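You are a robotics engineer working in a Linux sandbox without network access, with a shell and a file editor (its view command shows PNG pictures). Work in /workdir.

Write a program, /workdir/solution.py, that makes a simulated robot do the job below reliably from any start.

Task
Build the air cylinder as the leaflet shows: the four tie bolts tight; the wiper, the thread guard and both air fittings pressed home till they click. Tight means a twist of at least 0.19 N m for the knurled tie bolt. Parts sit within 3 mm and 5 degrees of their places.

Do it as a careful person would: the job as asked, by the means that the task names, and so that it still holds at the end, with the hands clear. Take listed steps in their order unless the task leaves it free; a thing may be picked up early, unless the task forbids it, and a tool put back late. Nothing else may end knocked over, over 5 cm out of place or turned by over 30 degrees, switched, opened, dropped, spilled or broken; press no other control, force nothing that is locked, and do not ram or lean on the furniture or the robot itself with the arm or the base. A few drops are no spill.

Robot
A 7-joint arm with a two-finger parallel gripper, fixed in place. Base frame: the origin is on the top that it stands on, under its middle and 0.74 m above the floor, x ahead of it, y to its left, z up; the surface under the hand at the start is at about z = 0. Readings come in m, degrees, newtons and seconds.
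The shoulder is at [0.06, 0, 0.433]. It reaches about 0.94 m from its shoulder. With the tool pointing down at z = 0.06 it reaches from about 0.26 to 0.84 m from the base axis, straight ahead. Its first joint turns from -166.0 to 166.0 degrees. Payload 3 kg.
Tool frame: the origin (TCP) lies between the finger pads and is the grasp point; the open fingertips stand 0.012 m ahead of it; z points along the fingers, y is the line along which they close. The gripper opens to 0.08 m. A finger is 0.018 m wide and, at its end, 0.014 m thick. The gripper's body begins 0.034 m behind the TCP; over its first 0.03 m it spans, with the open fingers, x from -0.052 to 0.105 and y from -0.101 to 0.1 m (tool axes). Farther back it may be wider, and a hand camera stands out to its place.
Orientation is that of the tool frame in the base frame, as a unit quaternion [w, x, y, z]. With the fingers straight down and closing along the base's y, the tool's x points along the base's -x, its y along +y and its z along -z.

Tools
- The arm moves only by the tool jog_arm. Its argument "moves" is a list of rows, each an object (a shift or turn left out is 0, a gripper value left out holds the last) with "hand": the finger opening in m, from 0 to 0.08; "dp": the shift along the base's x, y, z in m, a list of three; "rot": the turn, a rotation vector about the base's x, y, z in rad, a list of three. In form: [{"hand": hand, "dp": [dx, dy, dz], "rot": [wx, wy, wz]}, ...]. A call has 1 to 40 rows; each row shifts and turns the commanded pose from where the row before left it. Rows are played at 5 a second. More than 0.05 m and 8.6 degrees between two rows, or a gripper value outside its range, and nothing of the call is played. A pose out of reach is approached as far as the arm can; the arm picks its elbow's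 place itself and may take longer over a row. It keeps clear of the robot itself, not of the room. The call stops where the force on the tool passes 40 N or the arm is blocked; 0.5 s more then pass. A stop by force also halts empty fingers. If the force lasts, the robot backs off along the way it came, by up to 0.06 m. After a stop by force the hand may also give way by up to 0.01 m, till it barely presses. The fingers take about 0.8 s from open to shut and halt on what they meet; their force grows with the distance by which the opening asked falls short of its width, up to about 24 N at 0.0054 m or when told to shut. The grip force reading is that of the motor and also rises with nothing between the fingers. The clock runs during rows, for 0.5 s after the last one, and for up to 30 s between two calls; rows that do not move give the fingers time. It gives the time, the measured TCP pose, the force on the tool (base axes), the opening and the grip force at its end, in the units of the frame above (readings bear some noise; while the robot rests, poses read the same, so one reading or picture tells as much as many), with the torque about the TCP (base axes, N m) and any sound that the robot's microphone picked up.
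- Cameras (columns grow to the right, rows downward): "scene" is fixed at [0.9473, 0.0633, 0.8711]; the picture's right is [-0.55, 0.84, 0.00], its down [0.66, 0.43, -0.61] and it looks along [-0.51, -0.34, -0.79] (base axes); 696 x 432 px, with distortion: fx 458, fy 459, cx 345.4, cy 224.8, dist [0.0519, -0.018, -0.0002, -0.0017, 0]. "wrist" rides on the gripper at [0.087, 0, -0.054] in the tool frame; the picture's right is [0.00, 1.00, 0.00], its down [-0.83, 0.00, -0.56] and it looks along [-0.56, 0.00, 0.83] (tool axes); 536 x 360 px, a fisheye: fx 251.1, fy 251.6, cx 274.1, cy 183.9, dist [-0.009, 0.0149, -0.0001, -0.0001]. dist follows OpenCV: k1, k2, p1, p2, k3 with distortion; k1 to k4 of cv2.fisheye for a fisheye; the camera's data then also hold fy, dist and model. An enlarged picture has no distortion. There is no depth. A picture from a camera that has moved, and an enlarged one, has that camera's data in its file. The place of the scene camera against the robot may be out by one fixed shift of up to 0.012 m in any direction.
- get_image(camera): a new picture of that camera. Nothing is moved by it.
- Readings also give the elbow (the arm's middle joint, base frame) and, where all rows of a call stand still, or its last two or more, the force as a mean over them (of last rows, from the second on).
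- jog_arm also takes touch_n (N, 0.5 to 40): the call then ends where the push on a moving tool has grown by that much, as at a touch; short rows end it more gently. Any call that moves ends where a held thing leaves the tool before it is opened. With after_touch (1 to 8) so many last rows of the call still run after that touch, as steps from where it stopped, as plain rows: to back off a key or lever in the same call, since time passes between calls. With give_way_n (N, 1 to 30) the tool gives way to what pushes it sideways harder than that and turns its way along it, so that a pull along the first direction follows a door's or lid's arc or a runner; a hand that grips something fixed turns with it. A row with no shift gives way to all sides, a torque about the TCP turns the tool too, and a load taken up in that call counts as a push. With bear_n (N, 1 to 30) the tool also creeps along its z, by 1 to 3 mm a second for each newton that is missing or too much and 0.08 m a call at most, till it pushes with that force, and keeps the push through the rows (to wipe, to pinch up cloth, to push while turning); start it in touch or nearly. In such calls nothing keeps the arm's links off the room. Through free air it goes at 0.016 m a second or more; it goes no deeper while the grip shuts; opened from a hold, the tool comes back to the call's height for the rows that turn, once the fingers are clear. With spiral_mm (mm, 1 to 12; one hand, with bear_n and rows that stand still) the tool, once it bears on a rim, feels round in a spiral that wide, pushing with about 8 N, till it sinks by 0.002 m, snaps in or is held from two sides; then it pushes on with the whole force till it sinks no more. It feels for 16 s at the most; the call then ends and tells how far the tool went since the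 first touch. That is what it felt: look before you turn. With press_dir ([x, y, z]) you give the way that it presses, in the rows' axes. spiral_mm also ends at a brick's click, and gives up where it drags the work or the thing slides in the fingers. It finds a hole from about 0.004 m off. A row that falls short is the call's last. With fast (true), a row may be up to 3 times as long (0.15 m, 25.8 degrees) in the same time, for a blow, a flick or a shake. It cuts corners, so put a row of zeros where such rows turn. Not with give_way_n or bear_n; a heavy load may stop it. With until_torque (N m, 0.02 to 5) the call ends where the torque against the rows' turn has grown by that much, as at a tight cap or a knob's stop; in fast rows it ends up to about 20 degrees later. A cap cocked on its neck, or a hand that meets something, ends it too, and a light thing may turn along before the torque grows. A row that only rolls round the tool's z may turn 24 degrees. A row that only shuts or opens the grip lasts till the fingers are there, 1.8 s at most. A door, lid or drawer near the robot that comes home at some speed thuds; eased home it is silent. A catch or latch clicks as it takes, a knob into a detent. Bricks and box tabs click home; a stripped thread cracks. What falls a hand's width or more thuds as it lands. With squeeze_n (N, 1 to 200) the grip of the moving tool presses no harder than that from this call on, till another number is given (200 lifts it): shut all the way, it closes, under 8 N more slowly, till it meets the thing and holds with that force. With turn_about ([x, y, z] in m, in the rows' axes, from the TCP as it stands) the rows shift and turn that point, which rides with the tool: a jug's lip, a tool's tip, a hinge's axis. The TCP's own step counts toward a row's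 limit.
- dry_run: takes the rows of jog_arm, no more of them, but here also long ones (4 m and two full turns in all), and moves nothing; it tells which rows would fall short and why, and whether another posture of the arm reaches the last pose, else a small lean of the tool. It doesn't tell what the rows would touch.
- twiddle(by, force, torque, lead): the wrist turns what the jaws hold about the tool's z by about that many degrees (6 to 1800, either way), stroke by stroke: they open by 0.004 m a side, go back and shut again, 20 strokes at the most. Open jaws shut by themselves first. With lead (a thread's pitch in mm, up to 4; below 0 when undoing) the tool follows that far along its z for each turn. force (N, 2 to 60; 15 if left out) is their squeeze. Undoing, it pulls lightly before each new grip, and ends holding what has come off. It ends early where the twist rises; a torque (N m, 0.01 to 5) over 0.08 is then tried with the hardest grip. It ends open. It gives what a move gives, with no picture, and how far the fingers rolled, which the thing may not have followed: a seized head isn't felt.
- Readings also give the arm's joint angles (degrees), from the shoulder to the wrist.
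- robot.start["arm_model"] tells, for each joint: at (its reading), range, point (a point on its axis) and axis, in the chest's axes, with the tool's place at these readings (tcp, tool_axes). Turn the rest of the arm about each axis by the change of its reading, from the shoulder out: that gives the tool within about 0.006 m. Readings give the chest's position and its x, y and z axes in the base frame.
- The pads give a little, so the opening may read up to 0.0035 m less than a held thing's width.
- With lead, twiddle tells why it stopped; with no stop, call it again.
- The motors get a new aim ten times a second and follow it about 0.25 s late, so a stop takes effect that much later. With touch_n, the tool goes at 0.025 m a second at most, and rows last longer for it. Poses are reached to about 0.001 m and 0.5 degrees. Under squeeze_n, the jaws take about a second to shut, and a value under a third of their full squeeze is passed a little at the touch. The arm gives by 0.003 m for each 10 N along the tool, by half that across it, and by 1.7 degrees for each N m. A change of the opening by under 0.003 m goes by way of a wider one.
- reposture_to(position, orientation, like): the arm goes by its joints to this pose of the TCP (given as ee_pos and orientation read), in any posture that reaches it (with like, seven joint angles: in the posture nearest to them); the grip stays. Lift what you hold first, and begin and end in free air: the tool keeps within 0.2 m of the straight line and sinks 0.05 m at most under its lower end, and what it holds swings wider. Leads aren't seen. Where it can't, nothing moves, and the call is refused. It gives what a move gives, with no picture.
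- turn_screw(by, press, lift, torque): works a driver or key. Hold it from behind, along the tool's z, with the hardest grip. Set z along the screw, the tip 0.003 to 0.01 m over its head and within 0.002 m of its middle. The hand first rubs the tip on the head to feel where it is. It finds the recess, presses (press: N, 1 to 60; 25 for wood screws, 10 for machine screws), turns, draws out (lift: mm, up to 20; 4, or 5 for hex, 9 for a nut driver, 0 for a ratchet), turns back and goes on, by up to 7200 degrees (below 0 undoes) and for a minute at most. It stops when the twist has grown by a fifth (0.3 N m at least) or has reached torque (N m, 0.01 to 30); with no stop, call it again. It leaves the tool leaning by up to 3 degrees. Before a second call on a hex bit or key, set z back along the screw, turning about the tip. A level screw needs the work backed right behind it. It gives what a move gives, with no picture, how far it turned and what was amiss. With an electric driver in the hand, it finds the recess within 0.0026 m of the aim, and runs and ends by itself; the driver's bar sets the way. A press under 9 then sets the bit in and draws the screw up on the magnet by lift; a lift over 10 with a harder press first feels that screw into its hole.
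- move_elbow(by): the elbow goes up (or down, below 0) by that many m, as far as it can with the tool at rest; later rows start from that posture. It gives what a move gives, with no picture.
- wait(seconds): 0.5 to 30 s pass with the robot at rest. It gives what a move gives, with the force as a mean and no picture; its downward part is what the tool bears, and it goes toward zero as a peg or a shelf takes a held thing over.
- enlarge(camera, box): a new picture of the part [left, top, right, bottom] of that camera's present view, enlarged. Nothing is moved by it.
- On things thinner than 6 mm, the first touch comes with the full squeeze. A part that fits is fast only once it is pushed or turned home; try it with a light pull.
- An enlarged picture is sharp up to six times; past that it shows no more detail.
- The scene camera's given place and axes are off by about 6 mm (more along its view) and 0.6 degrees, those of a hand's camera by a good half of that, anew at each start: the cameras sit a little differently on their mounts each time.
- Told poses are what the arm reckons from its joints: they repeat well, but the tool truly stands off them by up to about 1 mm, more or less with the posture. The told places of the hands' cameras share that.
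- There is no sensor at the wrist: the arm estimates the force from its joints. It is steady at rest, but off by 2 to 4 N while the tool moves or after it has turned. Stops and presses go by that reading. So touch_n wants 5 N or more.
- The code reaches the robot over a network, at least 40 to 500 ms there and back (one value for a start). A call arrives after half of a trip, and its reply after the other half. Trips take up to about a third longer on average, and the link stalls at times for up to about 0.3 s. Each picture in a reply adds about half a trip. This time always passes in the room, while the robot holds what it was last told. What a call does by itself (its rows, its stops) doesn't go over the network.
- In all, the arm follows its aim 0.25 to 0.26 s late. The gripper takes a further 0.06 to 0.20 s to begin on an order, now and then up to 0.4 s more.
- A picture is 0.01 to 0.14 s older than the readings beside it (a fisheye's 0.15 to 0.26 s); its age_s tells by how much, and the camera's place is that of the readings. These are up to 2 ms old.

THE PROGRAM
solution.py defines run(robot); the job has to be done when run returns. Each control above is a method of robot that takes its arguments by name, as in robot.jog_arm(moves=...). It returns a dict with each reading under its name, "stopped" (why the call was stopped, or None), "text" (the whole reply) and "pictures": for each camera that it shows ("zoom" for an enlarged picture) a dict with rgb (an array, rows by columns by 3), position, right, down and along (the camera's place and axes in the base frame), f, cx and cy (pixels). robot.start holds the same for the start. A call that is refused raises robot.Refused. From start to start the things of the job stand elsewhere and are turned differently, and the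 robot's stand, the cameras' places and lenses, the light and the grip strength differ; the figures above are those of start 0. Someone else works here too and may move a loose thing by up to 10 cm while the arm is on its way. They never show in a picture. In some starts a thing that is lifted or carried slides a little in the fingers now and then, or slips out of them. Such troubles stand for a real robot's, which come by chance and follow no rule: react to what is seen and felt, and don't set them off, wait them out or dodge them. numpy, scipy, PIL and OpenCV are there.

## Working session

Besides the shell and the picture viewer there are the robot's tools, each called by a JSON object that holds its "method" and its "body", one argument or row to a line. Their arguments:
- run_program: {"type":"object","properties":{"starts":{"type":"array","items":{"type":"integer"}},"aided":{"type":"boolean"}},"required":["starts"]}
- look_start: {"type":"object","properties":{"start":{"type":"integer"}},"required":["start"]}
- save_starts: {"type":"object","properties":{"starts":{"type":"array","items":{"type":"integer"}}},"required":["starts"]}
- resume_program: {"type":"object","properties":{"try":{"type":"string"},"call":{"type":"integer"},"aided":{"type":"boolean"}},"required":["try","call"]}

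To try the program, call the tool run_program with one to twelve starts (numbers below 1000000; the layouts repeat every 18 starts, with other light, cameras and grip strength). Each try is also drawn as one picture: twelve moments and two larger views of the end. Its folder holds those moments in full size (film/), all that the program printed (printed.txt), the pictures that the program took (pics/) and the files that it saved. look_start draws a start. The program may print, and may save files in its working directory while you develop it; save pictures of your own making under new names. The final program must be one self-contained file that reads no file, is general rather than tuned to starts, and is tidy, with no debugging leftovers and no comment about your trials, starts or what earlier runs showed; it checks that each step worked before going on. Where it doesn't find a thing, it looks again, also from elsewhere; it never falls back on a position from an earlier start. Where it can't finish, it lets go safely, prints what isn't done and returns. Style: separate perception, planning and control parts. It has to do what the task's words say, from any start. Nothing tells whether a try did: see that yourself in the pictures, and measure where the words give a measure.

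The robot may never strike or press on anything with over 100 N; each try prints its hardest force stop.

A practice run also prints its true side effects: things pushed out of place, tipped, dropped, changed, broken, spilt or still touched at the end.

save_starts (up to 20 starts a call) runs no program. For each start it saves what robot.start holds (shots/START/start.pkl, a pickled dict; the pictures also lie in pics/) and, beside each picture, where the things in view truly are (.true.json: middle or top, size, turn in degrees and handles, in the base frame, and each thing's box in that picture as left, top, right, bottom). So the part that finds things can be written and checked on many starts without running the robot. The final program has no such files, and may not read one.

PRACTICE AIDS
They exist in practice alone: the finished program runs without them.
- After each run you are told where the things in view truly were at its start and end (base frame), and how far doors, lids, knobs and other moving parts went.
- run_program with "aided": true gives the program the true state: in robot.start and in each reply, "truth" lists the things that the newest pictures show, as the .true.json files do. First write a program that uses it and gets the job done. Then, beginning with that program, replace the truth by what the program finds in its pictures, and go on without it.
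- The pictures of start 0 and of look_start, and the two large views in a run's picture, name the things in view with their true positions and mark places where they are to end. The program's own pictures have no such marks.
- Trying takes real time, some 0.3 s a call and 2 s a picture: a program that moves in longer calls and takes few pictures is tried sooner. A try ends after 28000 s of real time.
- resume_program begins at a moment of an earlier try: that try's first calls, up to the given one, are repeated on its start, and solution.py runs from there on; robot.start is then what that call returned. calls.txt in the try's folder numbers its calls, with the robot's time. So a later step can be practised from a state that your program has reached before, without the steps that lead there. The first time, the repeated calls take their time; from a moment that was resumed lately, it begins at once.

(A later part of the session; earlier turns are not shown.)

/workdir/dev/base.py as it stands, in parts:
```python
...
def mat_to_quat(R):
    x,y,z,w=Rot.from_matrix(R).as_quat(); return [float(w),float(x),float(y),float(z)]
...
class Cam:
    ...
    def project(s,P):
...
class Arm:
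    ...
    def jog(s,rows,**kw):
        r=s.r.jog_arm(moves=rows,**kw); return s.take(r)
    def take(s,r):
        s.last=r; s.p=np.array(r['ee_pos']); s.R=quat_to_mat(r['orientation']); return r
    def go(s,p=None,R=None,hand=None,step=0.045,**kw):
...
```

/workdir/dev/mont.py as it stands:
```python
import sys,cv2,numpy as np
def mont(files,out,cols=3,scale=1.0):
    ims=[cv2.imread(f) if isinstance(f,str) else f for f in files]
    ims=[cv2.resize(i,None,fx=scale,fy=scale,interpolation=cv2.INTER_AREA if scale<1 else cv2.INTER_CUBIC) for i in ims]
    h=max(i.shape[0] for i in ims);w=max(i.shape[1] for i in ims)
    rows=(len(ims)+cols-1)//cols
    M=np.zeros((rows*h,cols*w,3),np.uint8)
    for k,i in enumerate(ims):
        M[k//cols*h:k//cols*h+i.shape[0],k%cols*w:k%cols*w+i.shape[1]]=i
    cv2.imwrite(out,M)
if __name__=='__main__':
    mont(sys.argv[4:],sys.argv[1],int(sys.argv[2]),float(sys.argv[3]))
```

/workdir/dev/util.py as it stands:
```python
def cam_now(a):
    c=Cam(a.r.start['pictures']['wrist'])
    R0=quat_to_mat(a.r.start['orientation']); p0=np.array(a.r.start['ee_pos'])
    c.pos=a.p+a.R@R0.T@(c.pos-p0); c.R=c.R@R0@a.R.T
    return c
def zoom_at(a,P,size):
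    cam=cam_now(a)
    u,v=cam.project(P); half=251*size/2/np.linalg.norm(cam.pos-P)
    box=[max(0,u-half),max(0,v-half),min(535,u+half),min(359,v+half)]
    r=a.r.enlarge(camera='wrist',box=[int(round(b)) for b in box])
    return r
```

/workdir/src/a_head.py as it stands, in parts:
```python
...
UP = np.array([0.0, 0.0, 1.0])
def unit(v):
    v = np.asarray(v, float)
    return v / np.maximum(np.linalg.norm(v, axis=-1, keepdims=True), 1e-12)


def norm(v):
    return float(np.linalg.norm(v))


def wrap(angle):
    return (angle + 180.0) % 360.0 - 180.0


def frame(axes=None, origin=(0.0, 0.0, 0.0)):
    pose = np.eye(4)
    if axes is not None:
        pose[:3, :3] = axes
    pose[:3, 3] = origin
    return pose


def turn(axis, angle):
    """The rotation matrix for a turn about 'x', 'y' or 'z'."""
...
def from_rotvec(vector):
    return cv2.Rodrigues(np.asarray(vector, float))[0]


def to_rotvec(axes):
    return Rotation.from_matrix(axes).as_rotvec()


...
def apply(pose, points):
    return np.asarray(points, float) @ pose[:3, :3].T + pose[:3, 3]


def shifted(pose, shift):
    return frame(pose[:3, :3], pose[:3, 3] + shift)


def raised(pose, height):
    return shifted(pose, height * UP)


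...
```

View /workdir/pics/a.png

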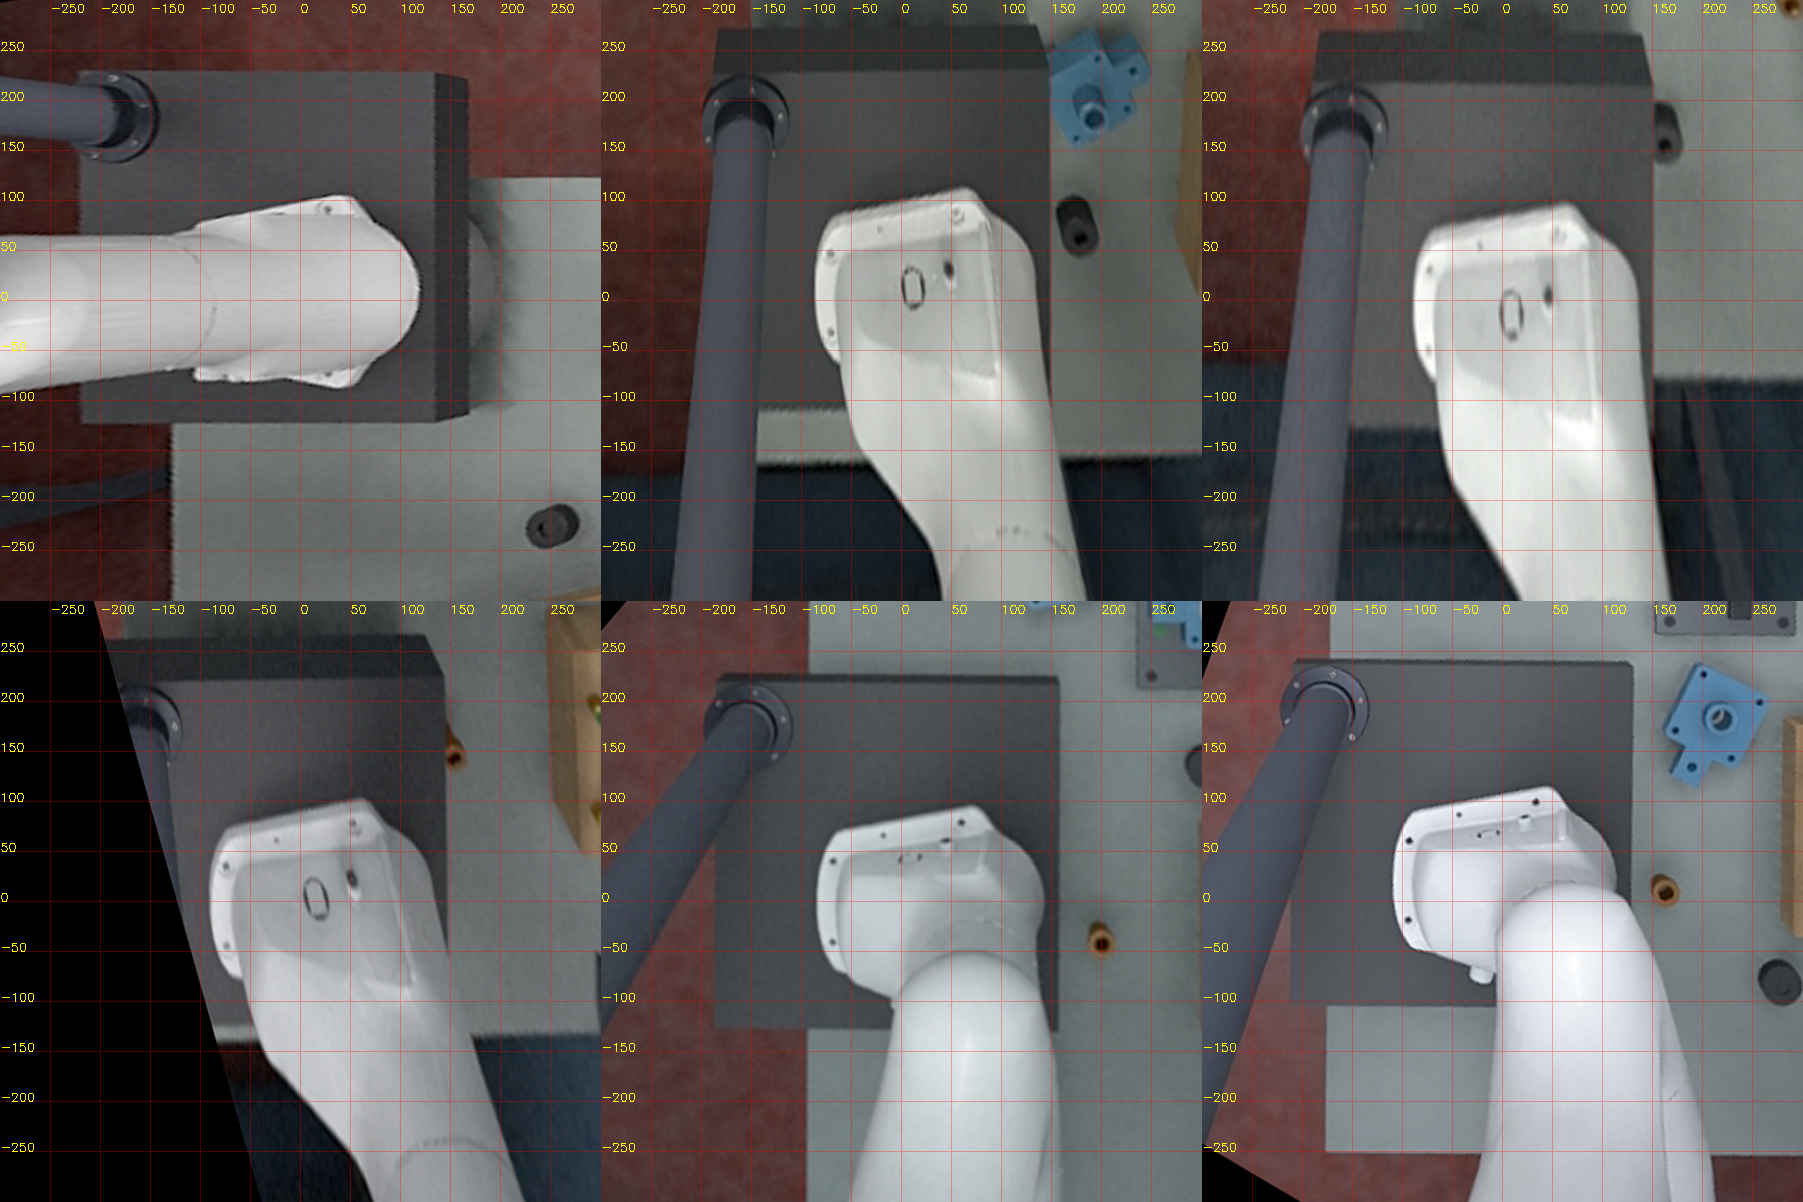

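```bash
cd /workdir; cat > src/g_kin.py <<'E'
# ======================================================================================
# Planning
# ======================================================================================

TOOL_DOWN = np.diag([-1.0, 1.0, -1.0])


def tool_pose(point, yaw, pitch=0.0):
    """The tool at point. Its camera looks toward yaw, and the fingers lean that way by pitch."""
    return frame(turn("z", yaw) @ turn("y", -pitch) @ TOOL_DOWN, point)


def tool_yaw(pose):
    return float(np.degrees(np.arctan2(-pose[0, 1], pose[1, 1])))


class Kinematics:
    """The arm as robot.start describes it."""

    def __init__(self, start):
        model, chest = start["arm_model"], np.array(start["chest position"])
        self.zero, self.limits = np.array(model["at"]), np.array(model["range"])
        self.points, self.axes = np.array(model["point"]) + chest, unit(model["axis"])
        self.tool = frame(Rotation.from_quat(np.roll(start["orientation"], -1)).as_matrix(), model["tcp"] + chest)
        self.shoulder = self.points[0]

    def bearing(self, point):
        return float(np.degrees(np.arctan2(point[1] - self.shoulder[1], point[0] - self.shoulder[0])))

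    def distance(self, point):
        return norm((np.asarray(point) - self.shoulder)[:2])

    def forward(self, joints):
        """The tool's pose, and a point and the direction of each joint's axis."""
        rotation, shift, points, axes = np.eye(3), np.zeros(3), [], []
        for point, axis, angle in zip(self.points, self.axes, np.radians(joints - self.zero)):
            points.append(rotation @ point + shift)
            axes.append(rotation @ axis)
            rotation = rotation @ from_rotvec(axis * angle)
            shift = points[-1] - rotation @ point
        return frame(rotation, shift) @ self.tool, np.array(points), np.array(axes)

    def solve(self, pose, margin=3.0, seed=None):
        """Joint angles for the pose with the elbow upright, or None if it is out of reach."""
        low, high = self.limits[:, 0] + margin, self.limits[:, 1] - margin
        if seed is None:
            bearing, middle = self.bearing(pose[:3, 3] - 0.2 * pose[:3, 2]), self.limits[6].mean()
            seed = [bearing, 25, 0, 125, 0, 30, middle + wrap(bearing - tool_yaw(pose) - middle)]
        joints = np.clip(seed, low, high)
        for step in range(40):
            tool, points, axes = self.forward(joints)
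            miss = np.r_[pose[:3, 3] - tool[:3, 3], 0.3 * cv2.Rodrigues(pose[:3, :3] @ tool[:3, :3].T)[0][:, 0]]
            if step > 6 and norm(miss) < 2e-4:
                return joints
            jacobian = np.c_[np.cross(axes, tool[:3, 3] - points), 0.3 * axes].T
            upright = np.array([0, 0, 1.0, 0, 0.3, 0, 0]) * (2e-3 if step < 7 else 0.0)
            matrix = jacobian.T @ jacobian + np.diag(upright + 2e-5 + 0.01 * norm(miss))
            change = np.degrees(np.linalg.solve(matrix, jacobian.T @ miss - upright * np.radians(joints)))
            joints = np.clip(joints + change * min(1.0, 30.0 / (np.abs(change).max() + 1e-9)), low, high)
        return None


E
cat > dev/k1.py <<'E'
from lib import *
K=Kinematics(pickle.load(open('shots/4/start.pkl','rb')))
t=time.time()
for z in (.014,.035,.12,.2,.3,.36):
  print('z',z)
  for r in (.12,.13,.15,.18,.2,.22,.25,.3,.7,.75,.78,.8,.83,.85,.88,.92):
    ok=[p for p in range(-40,61,5) if K.solve(tool_pose([.06+r,0,z],0,p)) is not None]
    p=min(ok,key=abs) if ok else 0
    print(r,ok[:1],ok[-1:],K.solve(tool_pose([.06+r,0,z],0,p)))
print((time.time()-t)/(6*16*21))
E
python3 dev/k1.py
```

```text
z 0.014
0.12 [-40] [-25] [ -0.0705  44.4727   0.0276 170.5069  -0.0333  -9.9732   0.0251]
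0.13 [-40] [-25] [ -0.0722  43.3833   0.0303 169.5156  -0.0333  -7.8926   0.0265]
0.15 [-40] [-20] [ -0.0711  43.3931   0.0292 169.452   -0.0391 -12.8387   0.0284]
0.18 [-40] [-10] [ -0.0646  45.8201   0.0235 169.5278  -0.0464 -25.3415   0.0279]
0.2 [-40] [-10] [ -0.0671  43.7711   0.0274 167.5168  -0.0489 -21.2815   0.0327]
0.22 [-40] [-5] [ -0.0631  45.0333   0.0248 166.6586  -0.0519 -26.6855   0.033 ]
0.25 [-40] [-5] [ -0.0671  42.7548   0.0308 163.3305  -0.0549 -21.0789   0.039 ]
0.3 [-40] [0] [ -0.0662  42.845    0.0332 158.5706  -0.0595 -21.4092   0.0439]
0.7 [-20] [40] [-0.013  66.0058  0.021  78.5793  0.0445 35.4213 -0.0116]
0.75 [-5] [50] [-0.0082 76.7377  0.0165 56.713   0.0411 46.5557 -0.0035]
0.78 [5] [55] [-0.0064 83.0093  0.0165 45.9056  0.0415 46.0914 -0.005 ]
0.8 [10] [60] [-0.0052 87.6502  0.0174 38.6648  0.0436 43.6913 -0.0091]
0.83 [25] [50] [-0.0056 90.5843  0.0277 39.2869  0.0559 25.1351 -0.0368]
0.85 [] [] None
0.88 [] [] None
0.92 [] [] None
z 0.035
0.12 [-40] [45] [ -0.0765  36.5261   0.0439 168.5067  -0.0063   9.9736   0.0176]
0.13 [-40] [45] [ -0.0814  36.2514   0.0432 170.0378  -0.0225   3.7172   0.0252]
0.15 [-40] [50] [ -0.0834  35.7834   0.0432 170.1862  -0.0333  -0.9632   0.0304]
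0.18 [-40] [-15] [ -0.0766  37.0759   0.034  170.9757  -0.0508 -13.0453   0.0374]
0.2 [-40] [-10] [ -0.0719  38.0434   0.0304 170.4148  -0.055  -18.4519   0.0386]
0.22 [-40] [-5] [ -0.0667  39.4273   0.0268 169.5818  -0.0575 -24.0027   0.0387]
0.25 [-40] [0] [ -0.0625  40.3773   0.0252 167.3437  -0.0603 -27.7146   0.0406]
0.3 [-40] [5] [ -0.0711  37.848    0.0368 161.1589  -0.0652 -19.0005   0.0499]
0.7 [-20] [40] [-0.0129 62.9137  0.0205 80.9453  0.0452 36.1474 -0.011 ]
0.75 [-5] [45] [-0.0086 73.1005  0.0164 60.3043  0.0414 46.6016 -0.0032]
0.78 [0] [50] [-0.0051 86.7741  0.0134 34.1245  0.0382 59.1074  0.0054]
0.8 [10] [55] [-0.0063 81.8772  0.0179 46.2837  0.0436 41.8454 -0.0096]
0.83 [20] [55] [-0.005  88.0641  0.0217 38.3869  0.0499 33.5553 -0.0225]
0.85 [35] [45] [-0.0064 91.9894  0.0404 38.3152  0.0673 14.7018 -0.0632]
0.88 [] [] None
0.92 [] [] None
z 0.12
0.12 [] [] None
0.13 [] [] None
0.15 [-40] [-40] [ -0.0077  12.941    0.012  169.7313   0.0717  37.3341  -0.0215]
0.18 [-40] [-35] [ -0.0061  12.137    0.0125 168.2978   0.0778  34.5716  -0.0268]
0.2 [-40] [-30] [ -0.0048  11.2823   0.0149 168.4052   0.0889  30.3189  -0.0361]
0.22 [-40] [-25] [ -0.0047  10.8861   0.0195 168.4322   0.1033  25.688   -0.0479]
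0.25 [-40] [-15] [ -0.0218  10.9141   0.0519 169.7926   0.1498  14.2997  -0.084 ]
0.3 [-40] [0] [ -0.1436  15.121    0.1009 169.7014  -0.1084  -4.816    0.0923]
0.7 [-25] [45] [-0.0114 51.6665  0.0171 87.6293  0.0473 40.7105 -0.0078]
0.75 [-10] [50] [-0.0087 61.0638  0.0145 69.4444  0.0421 49.4982 -0.0001]
0.78 [-5] [50] [-0.007  69.4787  0.0132 53.453   0.0394 57.0747  0.0052]
0.8 [5] [55] [-0.0067 71.5696  0.0143 50.829   0.0407 52.6077  0.001 ]
0.83 [10] [60] [-0.0045 81.8571  0.0139 33.1408  0.0403 55.0078  0.0015]
0.85 [20] [60] [-0.0054 78.5186  0.0187 43.0317  0.0467 38.456  -0.0145]
0.88 [35] [60] [-0.0048 84.9369  0.0298 38.0093  0.0612 22.0602 -0.0445]
0.92 [] [] None
z 0.2
0.12 [] [] None
0.13 [] [] None
0.15 [] [] None
0.18 [-40] [-40] [ -0.0022  -5.7901  -0.0017 168.0618   0.047   57.7346   0.0034]
0.2 [-40] [-35] [ -0.0004  -6.834   -0.0024 167.9405   0.0505  53.8999  -0.0004]
0.22 [-40] [-30] [  0.0019  -7.5118  -0.003  167.8536   0.0546  49.6646  -0.0048]
0.25 [-40] [-20] [  0.0088  -9.2174  -0.0055 169.4779   0.0665  39.7459  -0.0165]
0.3 [-40] [-5] [  0.0308  -7.655   -0.0125 170.7248   0.1096  21.9365  -0.0524]
0.7 [-25] [45] [-0.0096 42.7746  0.0134 90.2933  0.048  46.9384 -0.0037]
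0.75 [-15] [50] [-0.0081 52.3506  0.0123 72.8146  0.0422 54.8412  0.0039]
0.78 [-5] [55] [-0.0071 60.2623  0.0117 58.2971  0.0395 61.447   0.0086]
0.8 [0] [55] [-0.0059 68.7719  0.0111 42.6593  0.0371 68.5751  0.0134]
0.83 [10] [60] [-0.0058 68.174   0.0132 46.4978  0.0404 55.3346  0.0031]
0.85 [15] [60] [-0.0051 71.9089  0.0141 41.3031  0.0416 51.7942 -0.0005]
0.88 [25] [60] [-0.004  77.4906  0.0169 34.9712  0.0463 42.5443 -0.0115]
0.92 [] [] None
z 0.3
0.12 [] [] None
0.13 [] [] None
0.15 [-40] [-40] [ -0.0074 -33.3002  -0.0041 170.7908   0.0338  82.5156   0.0215]
0.18 [-40] [-35] [ -0.0052 -31.5065  -0.0044 168.6783   0.0356  77.8344   0.019 ]
0.2 [-40] [-30] [ -0.0035 -31.8785  -0.005  168.3662   0.037   73.5185   0.0165]
0.22 [-40] [-25] [ -0.0018 -32.0201  -0.0058 168.195    0.0391  68.8314   0.0133]
0.25 [-40] [-15] [  0.0026 -33.8672  -0.0079 169.8236   0.0424  59.05     0.0076]
0.3 [-40] [-5] [  0.0095 -29.6341  -0.0103 168.4381   0.0501  46.2023  -0.0023]
0.7 [-25] [55] [-0.0073 34.1272  0.0092 89.0868  0.0455 56.7924  0.0042]
0.75 [-10] [55] [-0.0072 44.5609  0.0096 71.303   0.041  64.1425  0.0105]
0.78 [-5] [60] [-0.0066 53.1706  0.0097 56.179   0.0381 70.6567  0.0153]
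0.8 [0] [60] [-0.006  63.2419  0.01   38.0953  0.0364 78.6691  0.0201]
0.83 [10] [60] [-0.0058 60.5038  0.0113 45.739   0.0391 63.7636  0.0097]
0.85 [15] [60] [-0.0053 63.3261  0.0121 42.2961  0.04   59.384   0.006 ]
0.88 [25] [60] [-0.0049 65.5905  0.0147 42.0924  0.0442 47.3233 -0.0051]
0.92 [45] [60] [-0.0053 70.9706  0.0286 41.9982  0.063  22.0376 -0.0441]
z 0.36
0.12 [-40] [-40] [ -0.0123 -49.38    -0.0038 170.2552   0.0312  99.1311   0.029 ]
0.13 [-40] [-35] [ -0.0114 -52.373   -0.0044 170.953    0.0316  96.4264   0.0275]
0.15 [-40] [-30] [ -0.0094 -52.4578  -0.005  170.5017   0.0324  91.9624   0.0257]
0.18 [-40] [-25] [ -0.0065 -49.6719  -0.0057 168.9179   0.0336  85.7604   0.0232]
0.2 [-40] [-20] [ -0.0044 -49.5546  -0.0064 168.8863   0.0345  80.6747   0.0209]
0.22 [-40] [-15] [ -0.0022 -49.2658  -0.0072 169.0298   0.0354  75.2424   0.0185]
0.25 [-40] [-10] [  0.0009 -46.0697  -0.008  167.9153   0.0373  68.1608   0.0149]
0.3 [-40] [5] [  0.0071 -41.5445  -0.0104 167.2689   0.0425  54.282    0.0062]
0.7 [-20] [55] [-0.0066 30.4671  0.0074 85.8896  0.0437 63.6497  0.0092]
0.75 [-10] [60] [-0.0068 41.7795  0.0084 67.1729  0.0397 71.054   0.0153]
0.78 [0] [60] [-0.0066 51.7728  0.0091 49.8749  0.0377 78.3587  0.0201]
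0.8 [5] [60] [-0.0063 52.7903  0.0096 49.3124  0.0381 72.9036  0.0164]
0.83 [10] [60] [-0.0055 60.785   0.0104 36.4684  0.0376 72.7528  0.0157]
0.85 [15] [60] [-0.0048 64.9905  0.011  30.5053  0.0379 69.5068  0.013 ]
0.88 [25] [60] [-0.0045 64.0397  0.013  36.1484  0.042  54.8181  0.0012]
0.92 [45] [60] [-0.0052 65.1537  0.0246 43.8098  0.0597 26.0429 -0.0356]
0.00478717696572107
```

```bash
cd /workdir; cat > dev/t3.py <<'E'
def run(robot):
    a=Arm(robot); out=[]; K=Kinematics(robot.start)
    def rec(n,r): out.append(dict(name=n,pic=r['pictures']['zoom'],state={k:v for k,v in a.last.items() if k not in('pictures',)},truth=r.get('truth')))
    def snap(n,P,size): rec(n,zoom_at(a,np.array(P),size))
    def to(T):
        q=K.solve(T); t=a.last['clock']
        r=a.take(robot.reposture_to(position=T[:3,3].tolist(),orientation=mat_to_quat(T[:3,:3]),like=q.tolist()))
        print('rep',round(r['clock']-t,1),((a.p-T[:3,3])*1000).round(1),np.degrees(to_rotvec(a.R@T[:3,:3].T)).round(2),(q-r['joint angles']).round(0),r['stopped'])
    def err(T,tag): print(tag,a.last['clock'],((a.p-T[:3,3])*1000).round(1),np.degrees(to_rotvec(a.R@T[:3,:3].T)).round(2),a.last['contact_force'])
    P=np.array([.4305,-.331,.035])
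    for yaw,pitch,d in ((-130,0,.08),(-40,0,.08),(50,0,.08),(140,0,.08),(50,-40,.1),(-40,-40,.1),(-130,-40,.1),(-90,20,.1),(-40,0,.2)):
        T=tool_pose(P,yaw,pitch); T=shifted(T,-d*T[:3,2]); to(T)
        a.jog([{}]); err(T,'still')
        snap('base',P+[0,.015,0],.15)
    rec('pads',robot.enlarge(camera='wrist',box=[130,240,200,310]))
    rec('pads',robot.enlarge(camera='wrist',box=[345,240,415,310]))
    a.jog([{'hand':.03}]); rec('pads',robot.enlarge(camera='wrist',box=[204,230,344,350]))
    a.jog([{'hand':.08}])
    for i in range(3):
        a.go(T[:3,3],T[:3,:3]); err(T,'corr')
    for dp in ([.0003,0,0],[.0003,0,0],[.0003,0,0],[-.0003,0,0],[0,.001,0],[0,-.002,0],[0,0,0],[0,0,0],[0,0,-.02],[0,0,-.02],[0,0,.04]):
        a.jog([{'dp':dp}]); T=shifted(T,dp); err(T,str(dp))
    a.jog([{'dp':[0,0,-.005]}]*10,touch_n=8); T=raised(T,-.05); err(T,'slow')
    a.jog([{'dp':[0,0,-.005]}]*10,touch_n=8); T=raised(T,-.05); err(T,'slow')
    sc=Cam(robot.start['pictures']['scene'])
    H=np.array([.68,-.1,.5]); az=np.degrees(np.arctan2(*(sc.pos-H)[[1,0]]))
    view=unit(H-sc.pos); right=unit(np.cross(view,UP)); dn=np.cross(view,right)
    for n,R in (('hand',np.c_[-right,view,dn]),('hand',np.c_[view,right,dn])):
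        T=frame(R,H)
        if K.solve(T) is None: print('no'); continue
        to(T); a.jog([{}])
        u,v=sc.project(apply(T,[0,0,-.1])); h=sc.K[0,0]*.15/np.linalg.norm(H-sc.pos)
        rec(n,robot.enlarge(camera='scene',box=[int(u-h),int(max(0,v-h)),int(u+h),int(min(431,v+h))]))
    pickle.dump(out,open('data.pkl','wb'))
E
cat src/a_head.py src/g_kin.py dev/base.py dev/util.py dev/t3.py > solution.py
```

```text
(no output)
```

{"method": "run_program", "body": {
  "starts": [0,18,36,54],
  "aided": true
}}

```text
start 0: the program ran to its end; ended at 62 s after 54 calls; force stops 0; side effects: none; picture: runs/007_start0/film.png
truly, at the start (base frame, m): barrel seal middle [0.505, -0.178, 0.012], turned -179.0 degrees; yellow end stop middle [0.591, -0.311, 0.007], turned 67.0 degrees; cylinder barrel middle [0.395, -0.448, 0.045], turned -4.0 degrees; piston rod middle [0.784, -0.301, 0.075], turned -168.0 degrees; sensor ring middle [0.671, -0.472, 0.005], turned 78.0 degrees; stroke spacer middle [0.506, -0.079, 0.009], turned 67.0 degrees; bumper ring middle [0.73, -0.228, 0.005], turned -95.0 degrees; cylinder head middle [0.359, -0.16, 0.021], turned -158.0 degrees; bronze rod bush middle [-0.008, -0.422, 0.014], turned -109.0 degrees; knurled tie bolt middle [0.26, -0.41, 0.077], turned -167.0 degrees; knurled tie bolt middle [0.199, -0.423, 0.077], turned -167.0 degrees; knurled tie bolt middle [0.143, -0.437, 0.077], turned -167.0 degrees; knurled tie bolt middle [0.082, -0.45, 0.077], turned -167.0 degrees; rod wiper middle [0.18, -0.267, 0.009], turned 95.0 degrees; red thread guard middle [0.507, -0.46, 0.01], turned -45.0 degrees; green air fitting middle [0.217, -0.359, 0.045], turned -167.0 degrees
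truly, at the end (base frame, m): barrel seal middle [0.505, -0.178, 0.012], turned -179.0 degrees; yellow end stop middle [0.591, -0.311, 0.007], turned 67.0 degrees; cylinder barrel middle [0.395, -0.448, 0.045], turned -4.0 degrees; piston rod middle [0.784, -0.301, 0.075], turned -168.0 degrees; sensor ring middle [0.671, -0.472, 0.005], turned 78.0 degrees; stroke spacer middle [0.506, -0.079, 0.009], turned 67.0 degrees; bumper ring middle [0.73, -0.228, 0.005], turned -95.0 degrees; cylinder head middle [0.359, -0.16, 0.021], turned -158.0 degrees; rod wiper middle [0.18, -0.267, 0.009], turned 95.0 degrees; red thread guard middle [0.507, -0.46, 0.01], turned -45.0 degrees
. -0.  2.  0. -3. -0.  2.] None
still 4.7 [ 0.2 -0.5 -0.2] [0.1  0.05 0.05] [-0.6, -2.8, 0.2]
rep 3.0 [ 0.2 -0.1 -0.4] [ 0.11 -0.04  0.23] [-0. -0.  0.  0. -0. -0.  0.] None
still 8.4 [ 0.2 -0.1 -0.5] [ 0.11 -0.04  0.12] [1.1, -1.2, 1.5]
rep 3.0 [ 0.1 -0.2 -0.2] [-0.05  0.1   0.31] [ 1. -0. -1.  0.  2. -0. -1.] None
still 12.2 [ 0.1 -0.4 -0.2] [-0.05  0.1   0.05] [0.0, 0.8, 0.7]
rep 3.0 [ 0.1  0.1 -0.4] [-0.19 -0.18  0.12] [ 0. -0. -0. -0.  0.  0. -0.] None
still 16.0 [ 0.1  0.  -0.4] [-0.19 -0.18  0.01] [0.8, 1.8, -0.9]
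rep 4.4 [-0.1  0.4 -0.1] [ 0.2  -0.04 -0.07] [-1. -0.  1. -0. -1.  1.  1.] None
still 21.2 [-0.   0.3 -0.1] [ 0.15  0.06 -0.08] [-0.1, 2.1, 0.9]
rep 2.1 [ 0.1 -0.2 -0.2] [-0.14  0.01 -0.03] [-1.  0.  1. -0. -1.  0.  0.] None
still 24.1 [-0.  -0.4 -0.3] [ 0.15  0.17 -0.12] [-0.1, -3.0, 1.9]
rep 1.9 [-0.6  0.5 -0.4] [-0.07 -0.14 -0.2 ] [-2.  0.  2. -0. -1. -0.  1.] None
still 26.8 [-0.2  0.1 -0.4] [-0.03 -0.16  0.08] [-0.5, -4.0, 1.4]
rep 3.0 [0.5 0.3 0.2] [-0.03 -0.12  0.27] [-0. -0. -0.  0. -3. -0.  2.] None
still 30.6 [ 0.1 -0.   0.1] [0.13 0.04 0.24] [0.4, -1.1, 0.0]
rep 2.3 [-0.4 -0.6 -0. ] [ 0.25  0.03 -0.13] [-2. -0.  2.  0. -1. -0.  1.] None
still 33.6 [-0.4 -0.2  0.1] [ 0.15  0.07 -0.24] [-0.8, -1.4, 0.0]
corr 37.5 [ 0.7  0.5 -0.1] [-0.19 -0.18 -0.39] [-0.4, -1.8, 0.6]
corr 38.3 [-0.4 -0.1 -0.4] [0.15 0.07 0.23] [-0.1, -2.3, 0.5]
corr 39.0 [ 0.3 -0.8  0.7] [0.15 0.07 0.12] [0.0, -2.0, 0.7]
[0.0003, 0, 0] 39.8 [ 0.  -0.8  0.7] [0.15 0.07 0.12] [0.0, -1.9, 0.6]
[0.0003, 0, 0] 40.6 [-0.3 -0.8  0.7] [0.15 0.07 0.23] [0.1, -2.0, 0.6]
[0.0003, 0, 0] 41.4 [ 0.3 -0.3  0.7] [0.15 0.07 0.23] [0.3, -1.7, 0.6]
[-0.0003, 0, 0] 42.2 [ 0.5 -0.3  0.7] [0.15 0.07 0.23] [0.2, -1.7, 0.7]
[0, 0.001, 0] 43.0 [ 0.1 -0.4  0.6] [0.15 0.07 0.23] [0.3, -2.1, 0.9]
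[0, -0.002, 0] 43.7 [ 0.2 -0.7  0.4] [0.15 0.07 0.12] [-0.1, -1.3, 1.0]
[0, 0, 0] 44.5 [ 0.1 -0.5  0.4] [0.15 0.07 0.23] [0.1, -1.3, 1.0]
[0, 0, 0] 45.3 [ 0.1 -0.5  0.4] [0.15 0.07 0.23] [0.0, -1.3, 1.0]
[0, 0, -0.02] 46.1 [ 0.4 -0.5 -0. ] [-0.19 -0.18  0.12] [-0.3, -3.0, 1.2]
[0, 0, -0.02] 46.9 [-0.1  0.2  0.8] [-0.19 -0.18  0.12] [0.3, -1.8, 1.8]
[0, 0, 0.04] 47.6 [-0.5 -0.1  0.4] [-0.19 -0.18  0.12] [-0.2, -0.8, 0.0]
slow 50.2 [ 0.2 -0.4  0.4] [-0.19 -0.18  0.12] [0.4, 0.4, 0.0]
slow 52.8 [ 0.1 -0.4  0.6] [-0.19 -0.18  0.12] [0.1, -2.0, 0.8]
rep 4.9 [0.1 0.7 0.3] [-0.01 -0.14  0.04] [ 7.  0. -7. -0. -0. -0.  0.] None
rep 3.0 [ 0.2 -0.2 -0.6] [ 0.13 -0.01 -0.02] [ 7. -0. -6.  0. -0. -0.  0.] None

start 18: the program ran to its end; ended at 54 s after 48 calls; force stops 0; side effects: none; picture: runs/007_start18/film.png
truly, at the start (base frame, m): barrel seal middle [0.505, -0.178, 0.012], turned -179.0 degrees; yellow end stop middle [0.591, -0.311, 0.007], turned 67.0 degrees; cylinder barrel middle [0.395, -0.448, 0.045], turned -4.0 degrees; piston rod middle [0.784, -0.301, 0.075], turned -168.0 degrees; sensor ring middle [0.671, -0.472, 0.005], turned 78.0 degrees; stroke spacer middle [0.506, -0.079, 0.009], turned 67.0 degrees; bumper ring middle [0.73, -0.228, 0.005], turned -95.0 degrees; cylinder head middle [0.359, -0.16, 0.021], turned -158.0 degrees; bronze rod bush middle [-0.008, -0.422, 0.014], turned -109.0 degrees; knurled tie bolt middle [0.26, -0.41, 0.077], turned -167.0 degrees; knurled tie bolt middle [0.199, -0.423, 0.077], turned -167.0 degrees; knurled tie bolt middle [0.143, -0.437, 0.077], turned -167.0 degrees; knurled tie bolt middle [0.082, -0.45, 0.077], turned -167.0 degrees; rod wiper middle [0.18, -0.267, 0.009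], turned 95.0 degrees; red thread guard middle [0.507, -0.46, 0.01], turned -45.0 degrees; green air fitting middle [0.217, -0.359, 0.045], turned -167.0 degrees
truly, at the end (base frame, m): barrel seal middle [0.505, -0.178, 0.012], turned -179.0 degrees; yellow end stop middle [0.591, -0.311, 0.007], turned 67.0 degrees; cylinder barrel middle [0.395, -0.448, 0.045], turned -4.0 degrees; piston rod middle [0.784, -0.301, 0.075], turned -168.0 degrees; sensor ring middle [0.671, -0.472, 0.005], turned 78.0 degrees; stroke spacer middle [0.506, -0.079, 0.009], turned 67.0 degrees; bumper ring middle [0.73, -0.228, 0.005], turned -95.0 degrees; cylinder head middle [0.359, -0.16, 0.021], turned -158.0 degrees; knurled tie bolt middle [0.26, -0.41, 0.077], turned -167.0 degrees; knurled tie bolt middle [0.199, -0.423, 0.077], turned -167.0 degrees; knurled tie bolt middle [0.143, -0.437, 0.077], turned -167.0 degrees; knurled tie bolt middle [0.082, -0.45, 0.077], turned -167.0 degrees; red thread guard middle [0.507, -0.46, 0.01], turned -45.0 degrees; green air fitting middle [0.217, -0.359, 0.045], turned -167.0 degrees; seal rest middle [0.505, -0.178, 0.005], turned -179.0 degrees; air cylinder leaflet middle [0.381, -0.628, 0.133], turned 175.0 degrees
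rep 3.2 [ 0.1 -0.5 -0.1] [-0.16 -0.2  -0.1 ] [-2. -0.  1. -0. -3.  0.  2.] None
still 4.0 [ 0.2 -0.3 -0.3] [-0.16 -0.2   0.05] [1.0, 5.4, -1.5]
rep 3.1 [ 0.1 -0.1 -0.5] [ 0.07 -0.15  0.12] [-0. -0.  0.  0. -0.  0.  0.] None
still 7.9 [ 0.  -0.1 -0.5] [ 0.07 -0.15  0.01] [0.8, 2.2, 0.0]
rep 3.1 [ 0.  -0.4 -0.1] [-0.15  0.06  0.05] [ 1.  0. -0.  0.  2.  0. -1.] None
still 11.8 [ 0.2 -0.3  0. ] [-0.15  0.06  0.05] [0.3, 0.1, 1.2]
rep 3.1 [ 0.5  0.2 -0.5] [-0.04 -0.11  0.01] [ 1. -0. -1. -0.  1.  0. -1.] None
still 15.7 [ 0.5  0.1 -0.5] [-0.04 -0.11 -0.13] [-0.9, -2.5, -0.1]
rep 4.5 [-0.2  0.1 -0. ] [ 0.04 -0.15 -0.27] [-0.  0.  0.  0. -0.  0.  0.] None
still 21.0 [-0.1  0.1  0.2] [ 0.08 -0.14 -0.17] [-1.3, -0.7, -1.0]
rep 2.1 [-0.3  0.  -0.3] [ 0.1   0.03 -0.09] [-1. -0.  1.  0. -1. -0.  0.] None
still 23.9 [-0.3  0.1 -0.3] [ 0.   -0.05  0.03] [1.1, 1.4, 0.2]
rep 2.1 [ 0.4  0.  -0. ] [ 0.16 -0.03 -0.22] [-1.  0.  1.  0. -1. -1.  0.] None
still 26.8 [ 0.5  0.  -0.1] [ 0.13 -0.05 -0.13] [2.3, 4.9, 0.7]
rep 3.0 [-0.2 -0.1  0. ] [ 0.05 -0.25 -0.04] [-0. -0. -1.  0. -6.  0.  5.] None
still 30.6 [-0.2 -0.2  0. ] [ 0.13 -0.2  -0.21] [1.8, 4.1, -1.3]
rep 2.4 [ 0.  -0.3  0.3] [ 0.11 -0.04  0.01] [-1.  0.  1.  0. -1. -0.  0.] None
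still 33.8 [-0.1 -0.1  0.1] [ 0.11 -0.04  0.01] [0.2, 3.2, -1.4]
corr 38.3 [-0.2 -0.2 -0.1] [ 0.11 -0.04  0.01] [0.2, 3.3, -0.7]
corr 39.1 [-0.2 -0.2 -0.1] [ 0.11 -0.04  0.01] [0.2, 3.3, -0.5]
corr 39.9 [ 0.9  0.7 -0.1] [-0.24  0.33 -0.13] [0.4, 3.2, -1.5]
[0.0003, 0, 0] 40.7 [ 0.6  0.8 -0.1] [-0.24  0.33  0.01] [0.3, 3.2, -1.7]
[0.0003, 0, 0] 41.6 [ 0.3  0.7 -0.1] [-0.24  0.33  0.01] [0.3, 3.2, -1.6]
[0.0003, 0, 0] 42.4 [-0.   0.7 -0.1] [-0.24  0.33  0.01] [0.5, 3.0, -1.9]
[-0.0003, 0, 0] 43.2 [ 0.3  0.7 -0.1] [-0.24  0.33  0.01] [0.5, 2.7, -1.8]
[0, 0.001, 0] 44.0 [ 1.1  0.2 -0.1] [-0.24  0.33  0.01] [1.5, 3.3, -1.8]
[0, -0.002, 0] 44.9 [ 0.8  0.8 -0.1] [-0.24  0.33  0.01] [0.9, 3.5, -1.1]
[0, 0, 0] 45.7 [ 0.8  0.9 -0.1] [-0.24  0.33  0.01] [0.8, 3.4, -0.8]
[0, 0, 0] 46.5 [ 0.8  0.9 -0.1] [-0.24  0.33  0.01] [0.8, 3.3, -1.0]
[0, 0, -0.02] 47.3 [1.2 0.3 0.9] [-0.24  0.33  0.01] [0.7, 2.9, 0.5]
[0, 0, -0.02] 48.1 [1.1 0.4 0.3] [-0.24  0.33  0.01] [-0.2, 2.3, -1.1]
[0, 0, 0.04] 48.9 [0.8 1.1 0.6] [-0.24  0.33  0.01] [2.9, 2.3, -1.0]
slow 51.5 [1.3 0.4 0.5] [-0.28  0.23  0.01] [-1.6, -0.1, 1.7]
slow 54.2 [0.5 0.9 0.3] [-0.35  0.37  0.01] [1.2, 0.2, -0.2]
no
no

start 36: the program ran to its end; ended at 52 s after 48 calls; force stops 0; side effects: none; picture: runs/007_start36/film.png
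truly, at the start (base frame, m): barrel seal middle [0.505, -0.178, 0.012], turned -179.0 degrees; yellow end stop middle [0.591, -0.311, 0.007], turned 67.0 degrees; cylinder barrel middle [0.395, -0.448, 0.045], turned -4.0 degrees; piston rod middle [0.784, -0.301, 0.075], turned -168.0 degrees; sensor ring middle [0.671, -0.472, 0.005], turned 78.0 degrees; stroke spacer middle [0.506, -0.079, 0.009], turned 67.0 degrees; bumper ring middle [0.73, -0.228, 0.005], turned -95.0 degrees; cylinder head middle [0.359, -0.16, 0.021], turned -158.0 degrees; bronze rod bush middle [-0.008, -0.422, 0.014], turned -109.0 degrees; knurled tie bolt middle [0.26, -0.41, 0.077], turned -167.0 degrees; knurled tie bolt middle [0.199, -0.423, 0.077], turned -167.0 degrees; knurled tie bolt middle [0.143, -0.437, 0.077], turned -167.0 degrees; knurled tie bolt middle [0.082, -0.45, 0.077], turned -167.0 degrees; rod wiper middle [0.18, -0.267, 0.009], turned 95.0 degrees; red thread guard middle [0.507, -0.46, 0.01], turned -45.0 degrees; green air fitting middle [0.217, -0.359, 0.045], turned -167.0 degrees
truly, at the end (base frame, m): barrel seal middle [0.505, -0.178, 0.012], turned -179.0 degrees; yellow end stop middle [0.591, -0.311, 0.007], turned 67.0 degrees; cylinder barrel middle [0.395, -0.448, 0.045], turned -4.0 degrees; piston rod middle [0.784, -0.301, 0.075], turned -168.0 degrees; sensor ring middle [0.671, -0.472, 0.005], turned 78.0 degrees; stroke spacer middle [0.506, -0.079, 0.009], turned 67.0 degrees; bumper ring middle [0.73, -0.228, 0.005], turned -95.0 degrees; cylinder head middle [0.359, -0.16, 0.021], turned -158.0 degrees; bronze rod bush middle [-0.008, -0.422, 0.014], turned -109.0 degrees; knurled tie bolt middle [0.26, -0.41, 0.077], turned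 -167.0 degrees; knurled tie bolt middle [0.199, -0.423, 0.077], turned -167.0 degrees; knurled tie bolt middle [0.143, -0.437, 0.077], turned -167.0 degrees; knurled tie bolt middle [0.082, -0.45, 0.077], turned -167.0 degrees; red thread guard middle [0.507, -0.46, 0.01], turned -45.0 degrees; green air fitting middle [0.217, -0.359, 0.045], turned -167.0 degrees; yellow air fitting middle [0.1, -0.385, 0.045], turned -167.0 degrees
rep 3.1 [-0.5 -0.3 -0.1] [ 0.05 -0.1  -0.31] [-2.  0.  1. -0. -3.  0.  2.] None
still 4.0 [-0.1  0.1  0. ] [ 0.05 -0.1  -0.2 ] [-0.6, -0.2, -2.4]
rep 2.9 [ 0.2  0.6 -0.2] [-0.07  0.15  0.12] [-0.  0.  0. -0.  0.  0. -0.] None
still 7.7 [ 0.2  0.6 -0.2] [-0.22  0.08  0.01] [-0.3, -0.3, -1.7]
rep 2.9 [ 0.3  0.2 -0.4] [0.   0.   0.05] [ 1. -0. -1.  0.  1. -0. -1.] None
still 11.4 [ 0.3  0.3 -0.5] [0.   0.   0.05] [0.2, 0.2, 0.7]
rep 2.9 [-0.1 -0.4  0.1] [ 0.18 -0.19  0.23] [ 2. -0. -1.  0.  2. -0. -1.] None
still 15.1 [-0.1 -0.4  0.1] [ 0.18 -0.19  0.12] [1.6, 1.7, 2.4]
rep 4.4 [-0.   0.1 -0. ] [ 0.06 -0.1  -0.13] [-1. -0.  1. -0. -1.  1.  0.] None
still 20.2 [0.1 0.1 0.1] [ 0.06 -0.1  -0.13] [1.3, 2.1, 0.4]
rep 2.0 [-0.1  0.1  0.2] [-0.06  0.02 -0.21] [-1.  0.  1. -0. -1.  0.  0.] None
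still 23.0 [0.1 0.1 0.2] [-0.14  0.01 -0.03] [-0.4, -2.3, -0.8]
rep 1.9 [-0.2 -0.2 -0.1] [-0.02 -0.24 -0.21] [-1.  0.  1.  0. -1. -1.  1.] None
still 25.7 [ 0.  -0.2 -0.2] [ 0.07 -0.12  0.11] [-0.2, -3.5, -1.9]
rep 2.9 [ 0.3 -0.2  0. ] [-0.03 -0.04 -0.24] [-0. -0. -0.  0. -1. -0.  1.] None
still 29.3 [ 0.  -0.5 -0.1] [-0.03 -0.04 -0.24] [-0.8, -0.3, -2.2]
rep 2.3 [-0.2  0.1  0.1] [-0.11  0.04  0.01] [-1.  0.  1. -0. -0.  0.  0.] None
still 32.3 [-0.1  0.2  0.1] [-0.11  0.04  0.01] [1.4, 0.1, -1.9]
corr 36.6 [-0.2  0.1 -0. ] [-0.11  0.04  0.01] [0.3, 0.7, -1.8]
corr 37.3 [-0.2  0.2 -0. ] [-0.11  0.04  0.01] [0.1, 0.3, -2.1]
corr 38.1 [ 0.2 -0.5 -0.4] [ 0.43 -0.16  0.01] [1.4, 0.4, -0.3]
[0.0003, 0, 0] 38.9 [-0.1 -0.5 -0.3] [ 0.47 -0.05  0.12] [1.3, 0.8, -0.3]
[0.0003, 0, 0] 39.6 [ 0.5 -0.2 -0.3] [ 0.47 -0.05  0.12] [0.3, -0.6, -0.6]
[0.0003, 0, 0] 40.4 [ 0.2 -0.2 -0.3] [ 0.47 -0.05  0.12] [0.3, -0.5, -0.6]
[-0.0003, 0, 0] 41.1 [ 0.5 -0.2 -0.3] [ 0.47 -0.05  0.12] [0.3, -0.3, -0.8]
[0, 0.001, 0] 41.9 [ 0.5 -1.2 -0.3] [ 0.47 -0.05  0.12] [0.4, 0.0, -0.6]
[0, -0.002, 0] 42.6 [ 0.2 -0.4 -0.1] [ 0.47 -0.05  0.12] [0.5, -0.7, -0.4]
[0, 0, 0] 43.4 [ 0.2 -0.3 -0.2] [ 0.47 -0.05  0.12] [-0.1, -0.8, -0.5]
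[0, 0, 0] 44.2 [ 0.2 -0.3 -0.2] [ 0.47 -0.05  0.12] [-0.4, -0.4, -0.7]
[0, 0, -0.02] 44.9 [ 0.9 -1.1  0.7] [ 0.47 -0.05  0.12] [0.4, -1.5, 0.1]
[0, 0, -0.02] 45.7 [ 0.3 -0.3  0.5] [ 0.47 -0.05  0.12] [-1.6, -0.4, -0.3]
[0, 0, 0.04] 46.5 [ 0.4 -0.2 -0.3] [ 0.32 -0.12  0.12] [-0.9, -1.4, -0.1]
slow 49.0 [ 0.5 -0.9  0.2] [ 0.47 -0.05  0.12] [1.4, 0.2, -1.0]
slow 51.6 [ 0.5 -1.1  0.3] [ 0.47 -0.05  0.12] [1.3, 0.9, -0.3]
no
no

start 54: the program ran to its end; ended at 66 s after 54 calls; force stops 0; side effects: none; picture: runs/007_start54/film.png
truly, at the start (base frame, m): barrel seal middle [0.505, -0.178, 0.012], turned -179.0 degrees; yellow end stop middle [0.591, -0.311, 0.007], turned 67.0 degrees; cylinder barrel middle [0.395, -0.448, 0.045], turned -4.0 degrees; piston rod middle [0.784, -0.301, 0.075], turned -168.0 degrees; sensor ring middle [0.671, -0.472, 0.005], turned 78.0 degrees; stroke spacer middle [0.506, -0.079, 0.009], turned 67.0 degrees; bumper ring middle [0.73, -0.228, 0.005], turned -95.0 degrees; cylinder head middle [0.359, -0.16, 0.021], turned -158.0 degrees; bronze rod bush middle [-0.008, -0.422, 0.014], turned -109.0 degrees; knurled tie bolt middle [0.26, -0.41, 0.077], turned -167.0 degrees; knurled tie bolt middle [0.199, -0.423, 0.077], turned -167.0 degrees; knurled tie bolt middle [0.143, -0.437, 0.077], turned -167.0 degrees; knurled tie bolt middle [0.082, -0.45, 0.077], turned -167.0 degrees; rod wiper middle [0.18, -0.267, 0.009], turned 95.0 degrees; red thread guard middle [0.507, -0.46, 0.01], turned -45.0 degrees; green air fitting middle [0.217, -0.359, 0.045], turned -167.0 degrees
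truly, at the end (base frame, m): barrel seal middle [0.505, -0.178, 0.012], turned -179.0 degrees; cylinder barrel middle [0.395, -0.448, 0.045], turned -4.0 degrees; sensor ring middle [0.671, -0.472, 0.005], turned 78.0 degrees; stroke spacer middle [0.506, -0.079, 0.009], turned 67.0 degrees; cylinder head middle [0.359, -0.16, 0.021], turned -158.0 degrees; rod wiper middle [0.18, -0.267, 0.009], turned 95.0 degrees; red thread guard middle [0.507, -0.46, 0.01], turned -45.0 degrees
 [-2. -0.  1.  0. -2.  0.  1.] None
still 4.4 [ 0.1  0.  -0.1] [-0.05  0.1   0.05] [-0.7, 3.5, 2.1]
rep 3.1 [-0.2 -0.7 -0.3] [0.04 0.11 0.01] [ 0. -0. -0.  0.  1. -0. -1.] None
still 8.3 [-0.1 -0.6 -0.3] [0.04 0.11 0.01] [0.7, 0.6, 1.3]
rep 3.1 [ 0.  -0.5 -0.2] [0.1  0.05 0.16] [ 1. -0. -1.  0.  1. -0. -1.] None
still 12.3 [ 0.  -0.5 -0.2] [0.1  0.05 0.05] [0.3, 0.0, -0.5]
rep 3.1 [ 0.2 -0.1  0.3] [ 0.18 -0.19 -0.13] [ 0.  0. -0. -0. -0.  0. -0.] None
still 16.3 [ 0.3 -0.1  0.3] [ 0.18 -0.19 -0.24] [-1.6, -2.0, -4.7]
rep 4.5 [-0.2 -0.  -0. ] [ 0.02 -0.08  0.15] [-0. -0.  0. -0.  0.  0.  0.] None
still 21.6 [-0.1 -0.   0.1] [ 0.06 -0.06  0.24] [1.6, 2.3, -3.0]
rep 2.2 [-0.2 -0.5  0.1] [-0.03 -0.03 -0.07] [-1.  0.  1. -0. -1.  0.  1.] None
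still 24.6 [-0.2 -0.3 -0. ] [-0.11 -0.05  0.11] [-0.3, 2.7, 0.3]
rep 2.1 [ 0.2 -0.2 -0.1] [-0.18  0.09 -0.21] [-2.  0.  2.  0. -1. -0.  1.] None
still 27.5 [ 0.3 -0.1 -0.2] [-0.21  0.07 -0.11] [0.2, 3.0, 2.0]
rep 3.1 [0.3 0.4 0.4] [-0.03  0.01  0.08] [-1. -0. -0.  0. -6. -0.  5.] None
still 31.4 [0.1 0.1 0.1] [-0.03  0.01  0.08] [0.6, 2.1, -0.1]
rep 2.4 [ 0.  -0.3  0.4] [ 0.22 -0.08 -0.13] [-1.  0.  1.  0. -1. -0.  1.] None
still 34.7 [ 0.3 -0.2  0.2] [ 0.22 -0.08 -0.24] [1.3, 2.3, 0.6]
corr 39.1 [-0.3  0.2 -0. ] [-0.28  0.23  0.27] [-0.3, 2.9, -1.0]
corr 39.9 [-0.6  0.  -0.2] [ 0.22 -0.08 -0.24] [0.7, 2.6, 0.5]
corr 40.8 [ 0.3 -0.3 -0.4] [ 0.22 -0.08  0.27] [-0.1, 2.2, 1.5]
[0.0003, 0, 0] 41.6 [ 0.7  0.5 -0.4] [ 0.22 -0.08  0.27] [-0.5, 1.7, 2.2]
[0.0003, 0, 0] 42.4 [ 0.4  0.4 -0.3] [ 0.22 -0.08  0.27] [-0.6, 2.2, 2.8]
[0.0003, 0, 0] 43.3 [ 0.7 -0.2 -0.5] [ 0.22 -0.08  0.27] [0.6, 2.4, 1.8]
[-0.0003, 0, 0] 44.1 [ 1.  -0.2 -0.5] [ 0.22 -0.08  0.27] [0.5, 1.5, 2.0]
[0, 0.001, 0] 45.1 [ 0.4 -0.1 -0.1] [ 0.22 -0.08  0.27] [-0.1, 1.4, -0.5]
[0, -0.002, 0] 45.9 [ 0.7  0.2 -0.3] [ 0.22 -0.08  0.27] [0.7, 3.7, 0.6]
[0, 0, 0] 46.8 [ 0.7  0.3 -0.3] [ 0.22 -0.08  0.27] [1.0, 3.2, 0.7]
[0, 0, 0] 47.6 [ 0.7  0.3 -0.3] [ 0.22 -0.08  0.27] [1.2, 3.4, 0.7]
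[0, 0, -0.02] 48.4 [0.6 0.5 0.1] [-0.22  0.08  0.27] [0.9, 1.4, 0.5]
[0, 0, -0.02] 49.2 [ 1.4  0.2 -0.1] [-0.36  0.01  0.27] [0.6, 1.3, 1.6]
[0, 0, 0.04] 50.2 [0.4 0.3 0.5] [-0.36  0.01  0.27] [0.2, 2.2, -0.8]
slow 52.9 [0.8 0.1 0.4] [-0.36  0.01  0.27] [-0.4, -2.2, 2.0]
slow 55.5 [0.9 0.3 0.4] [-0.36  0.01  0.27] [-0.6, 0.9, 0.7]
rep 5.6 [0.  0.1 0. ] [-0.1  -0.04 -0.17] [ 1.  0. -3. -0.  2.  1. -0.] None
rep 3.1 [-0.3 -0.2 -0.4] [-0.11  0.05  0.16] [ 1. -0. -1.  0.  1.  0. -0.] None
```

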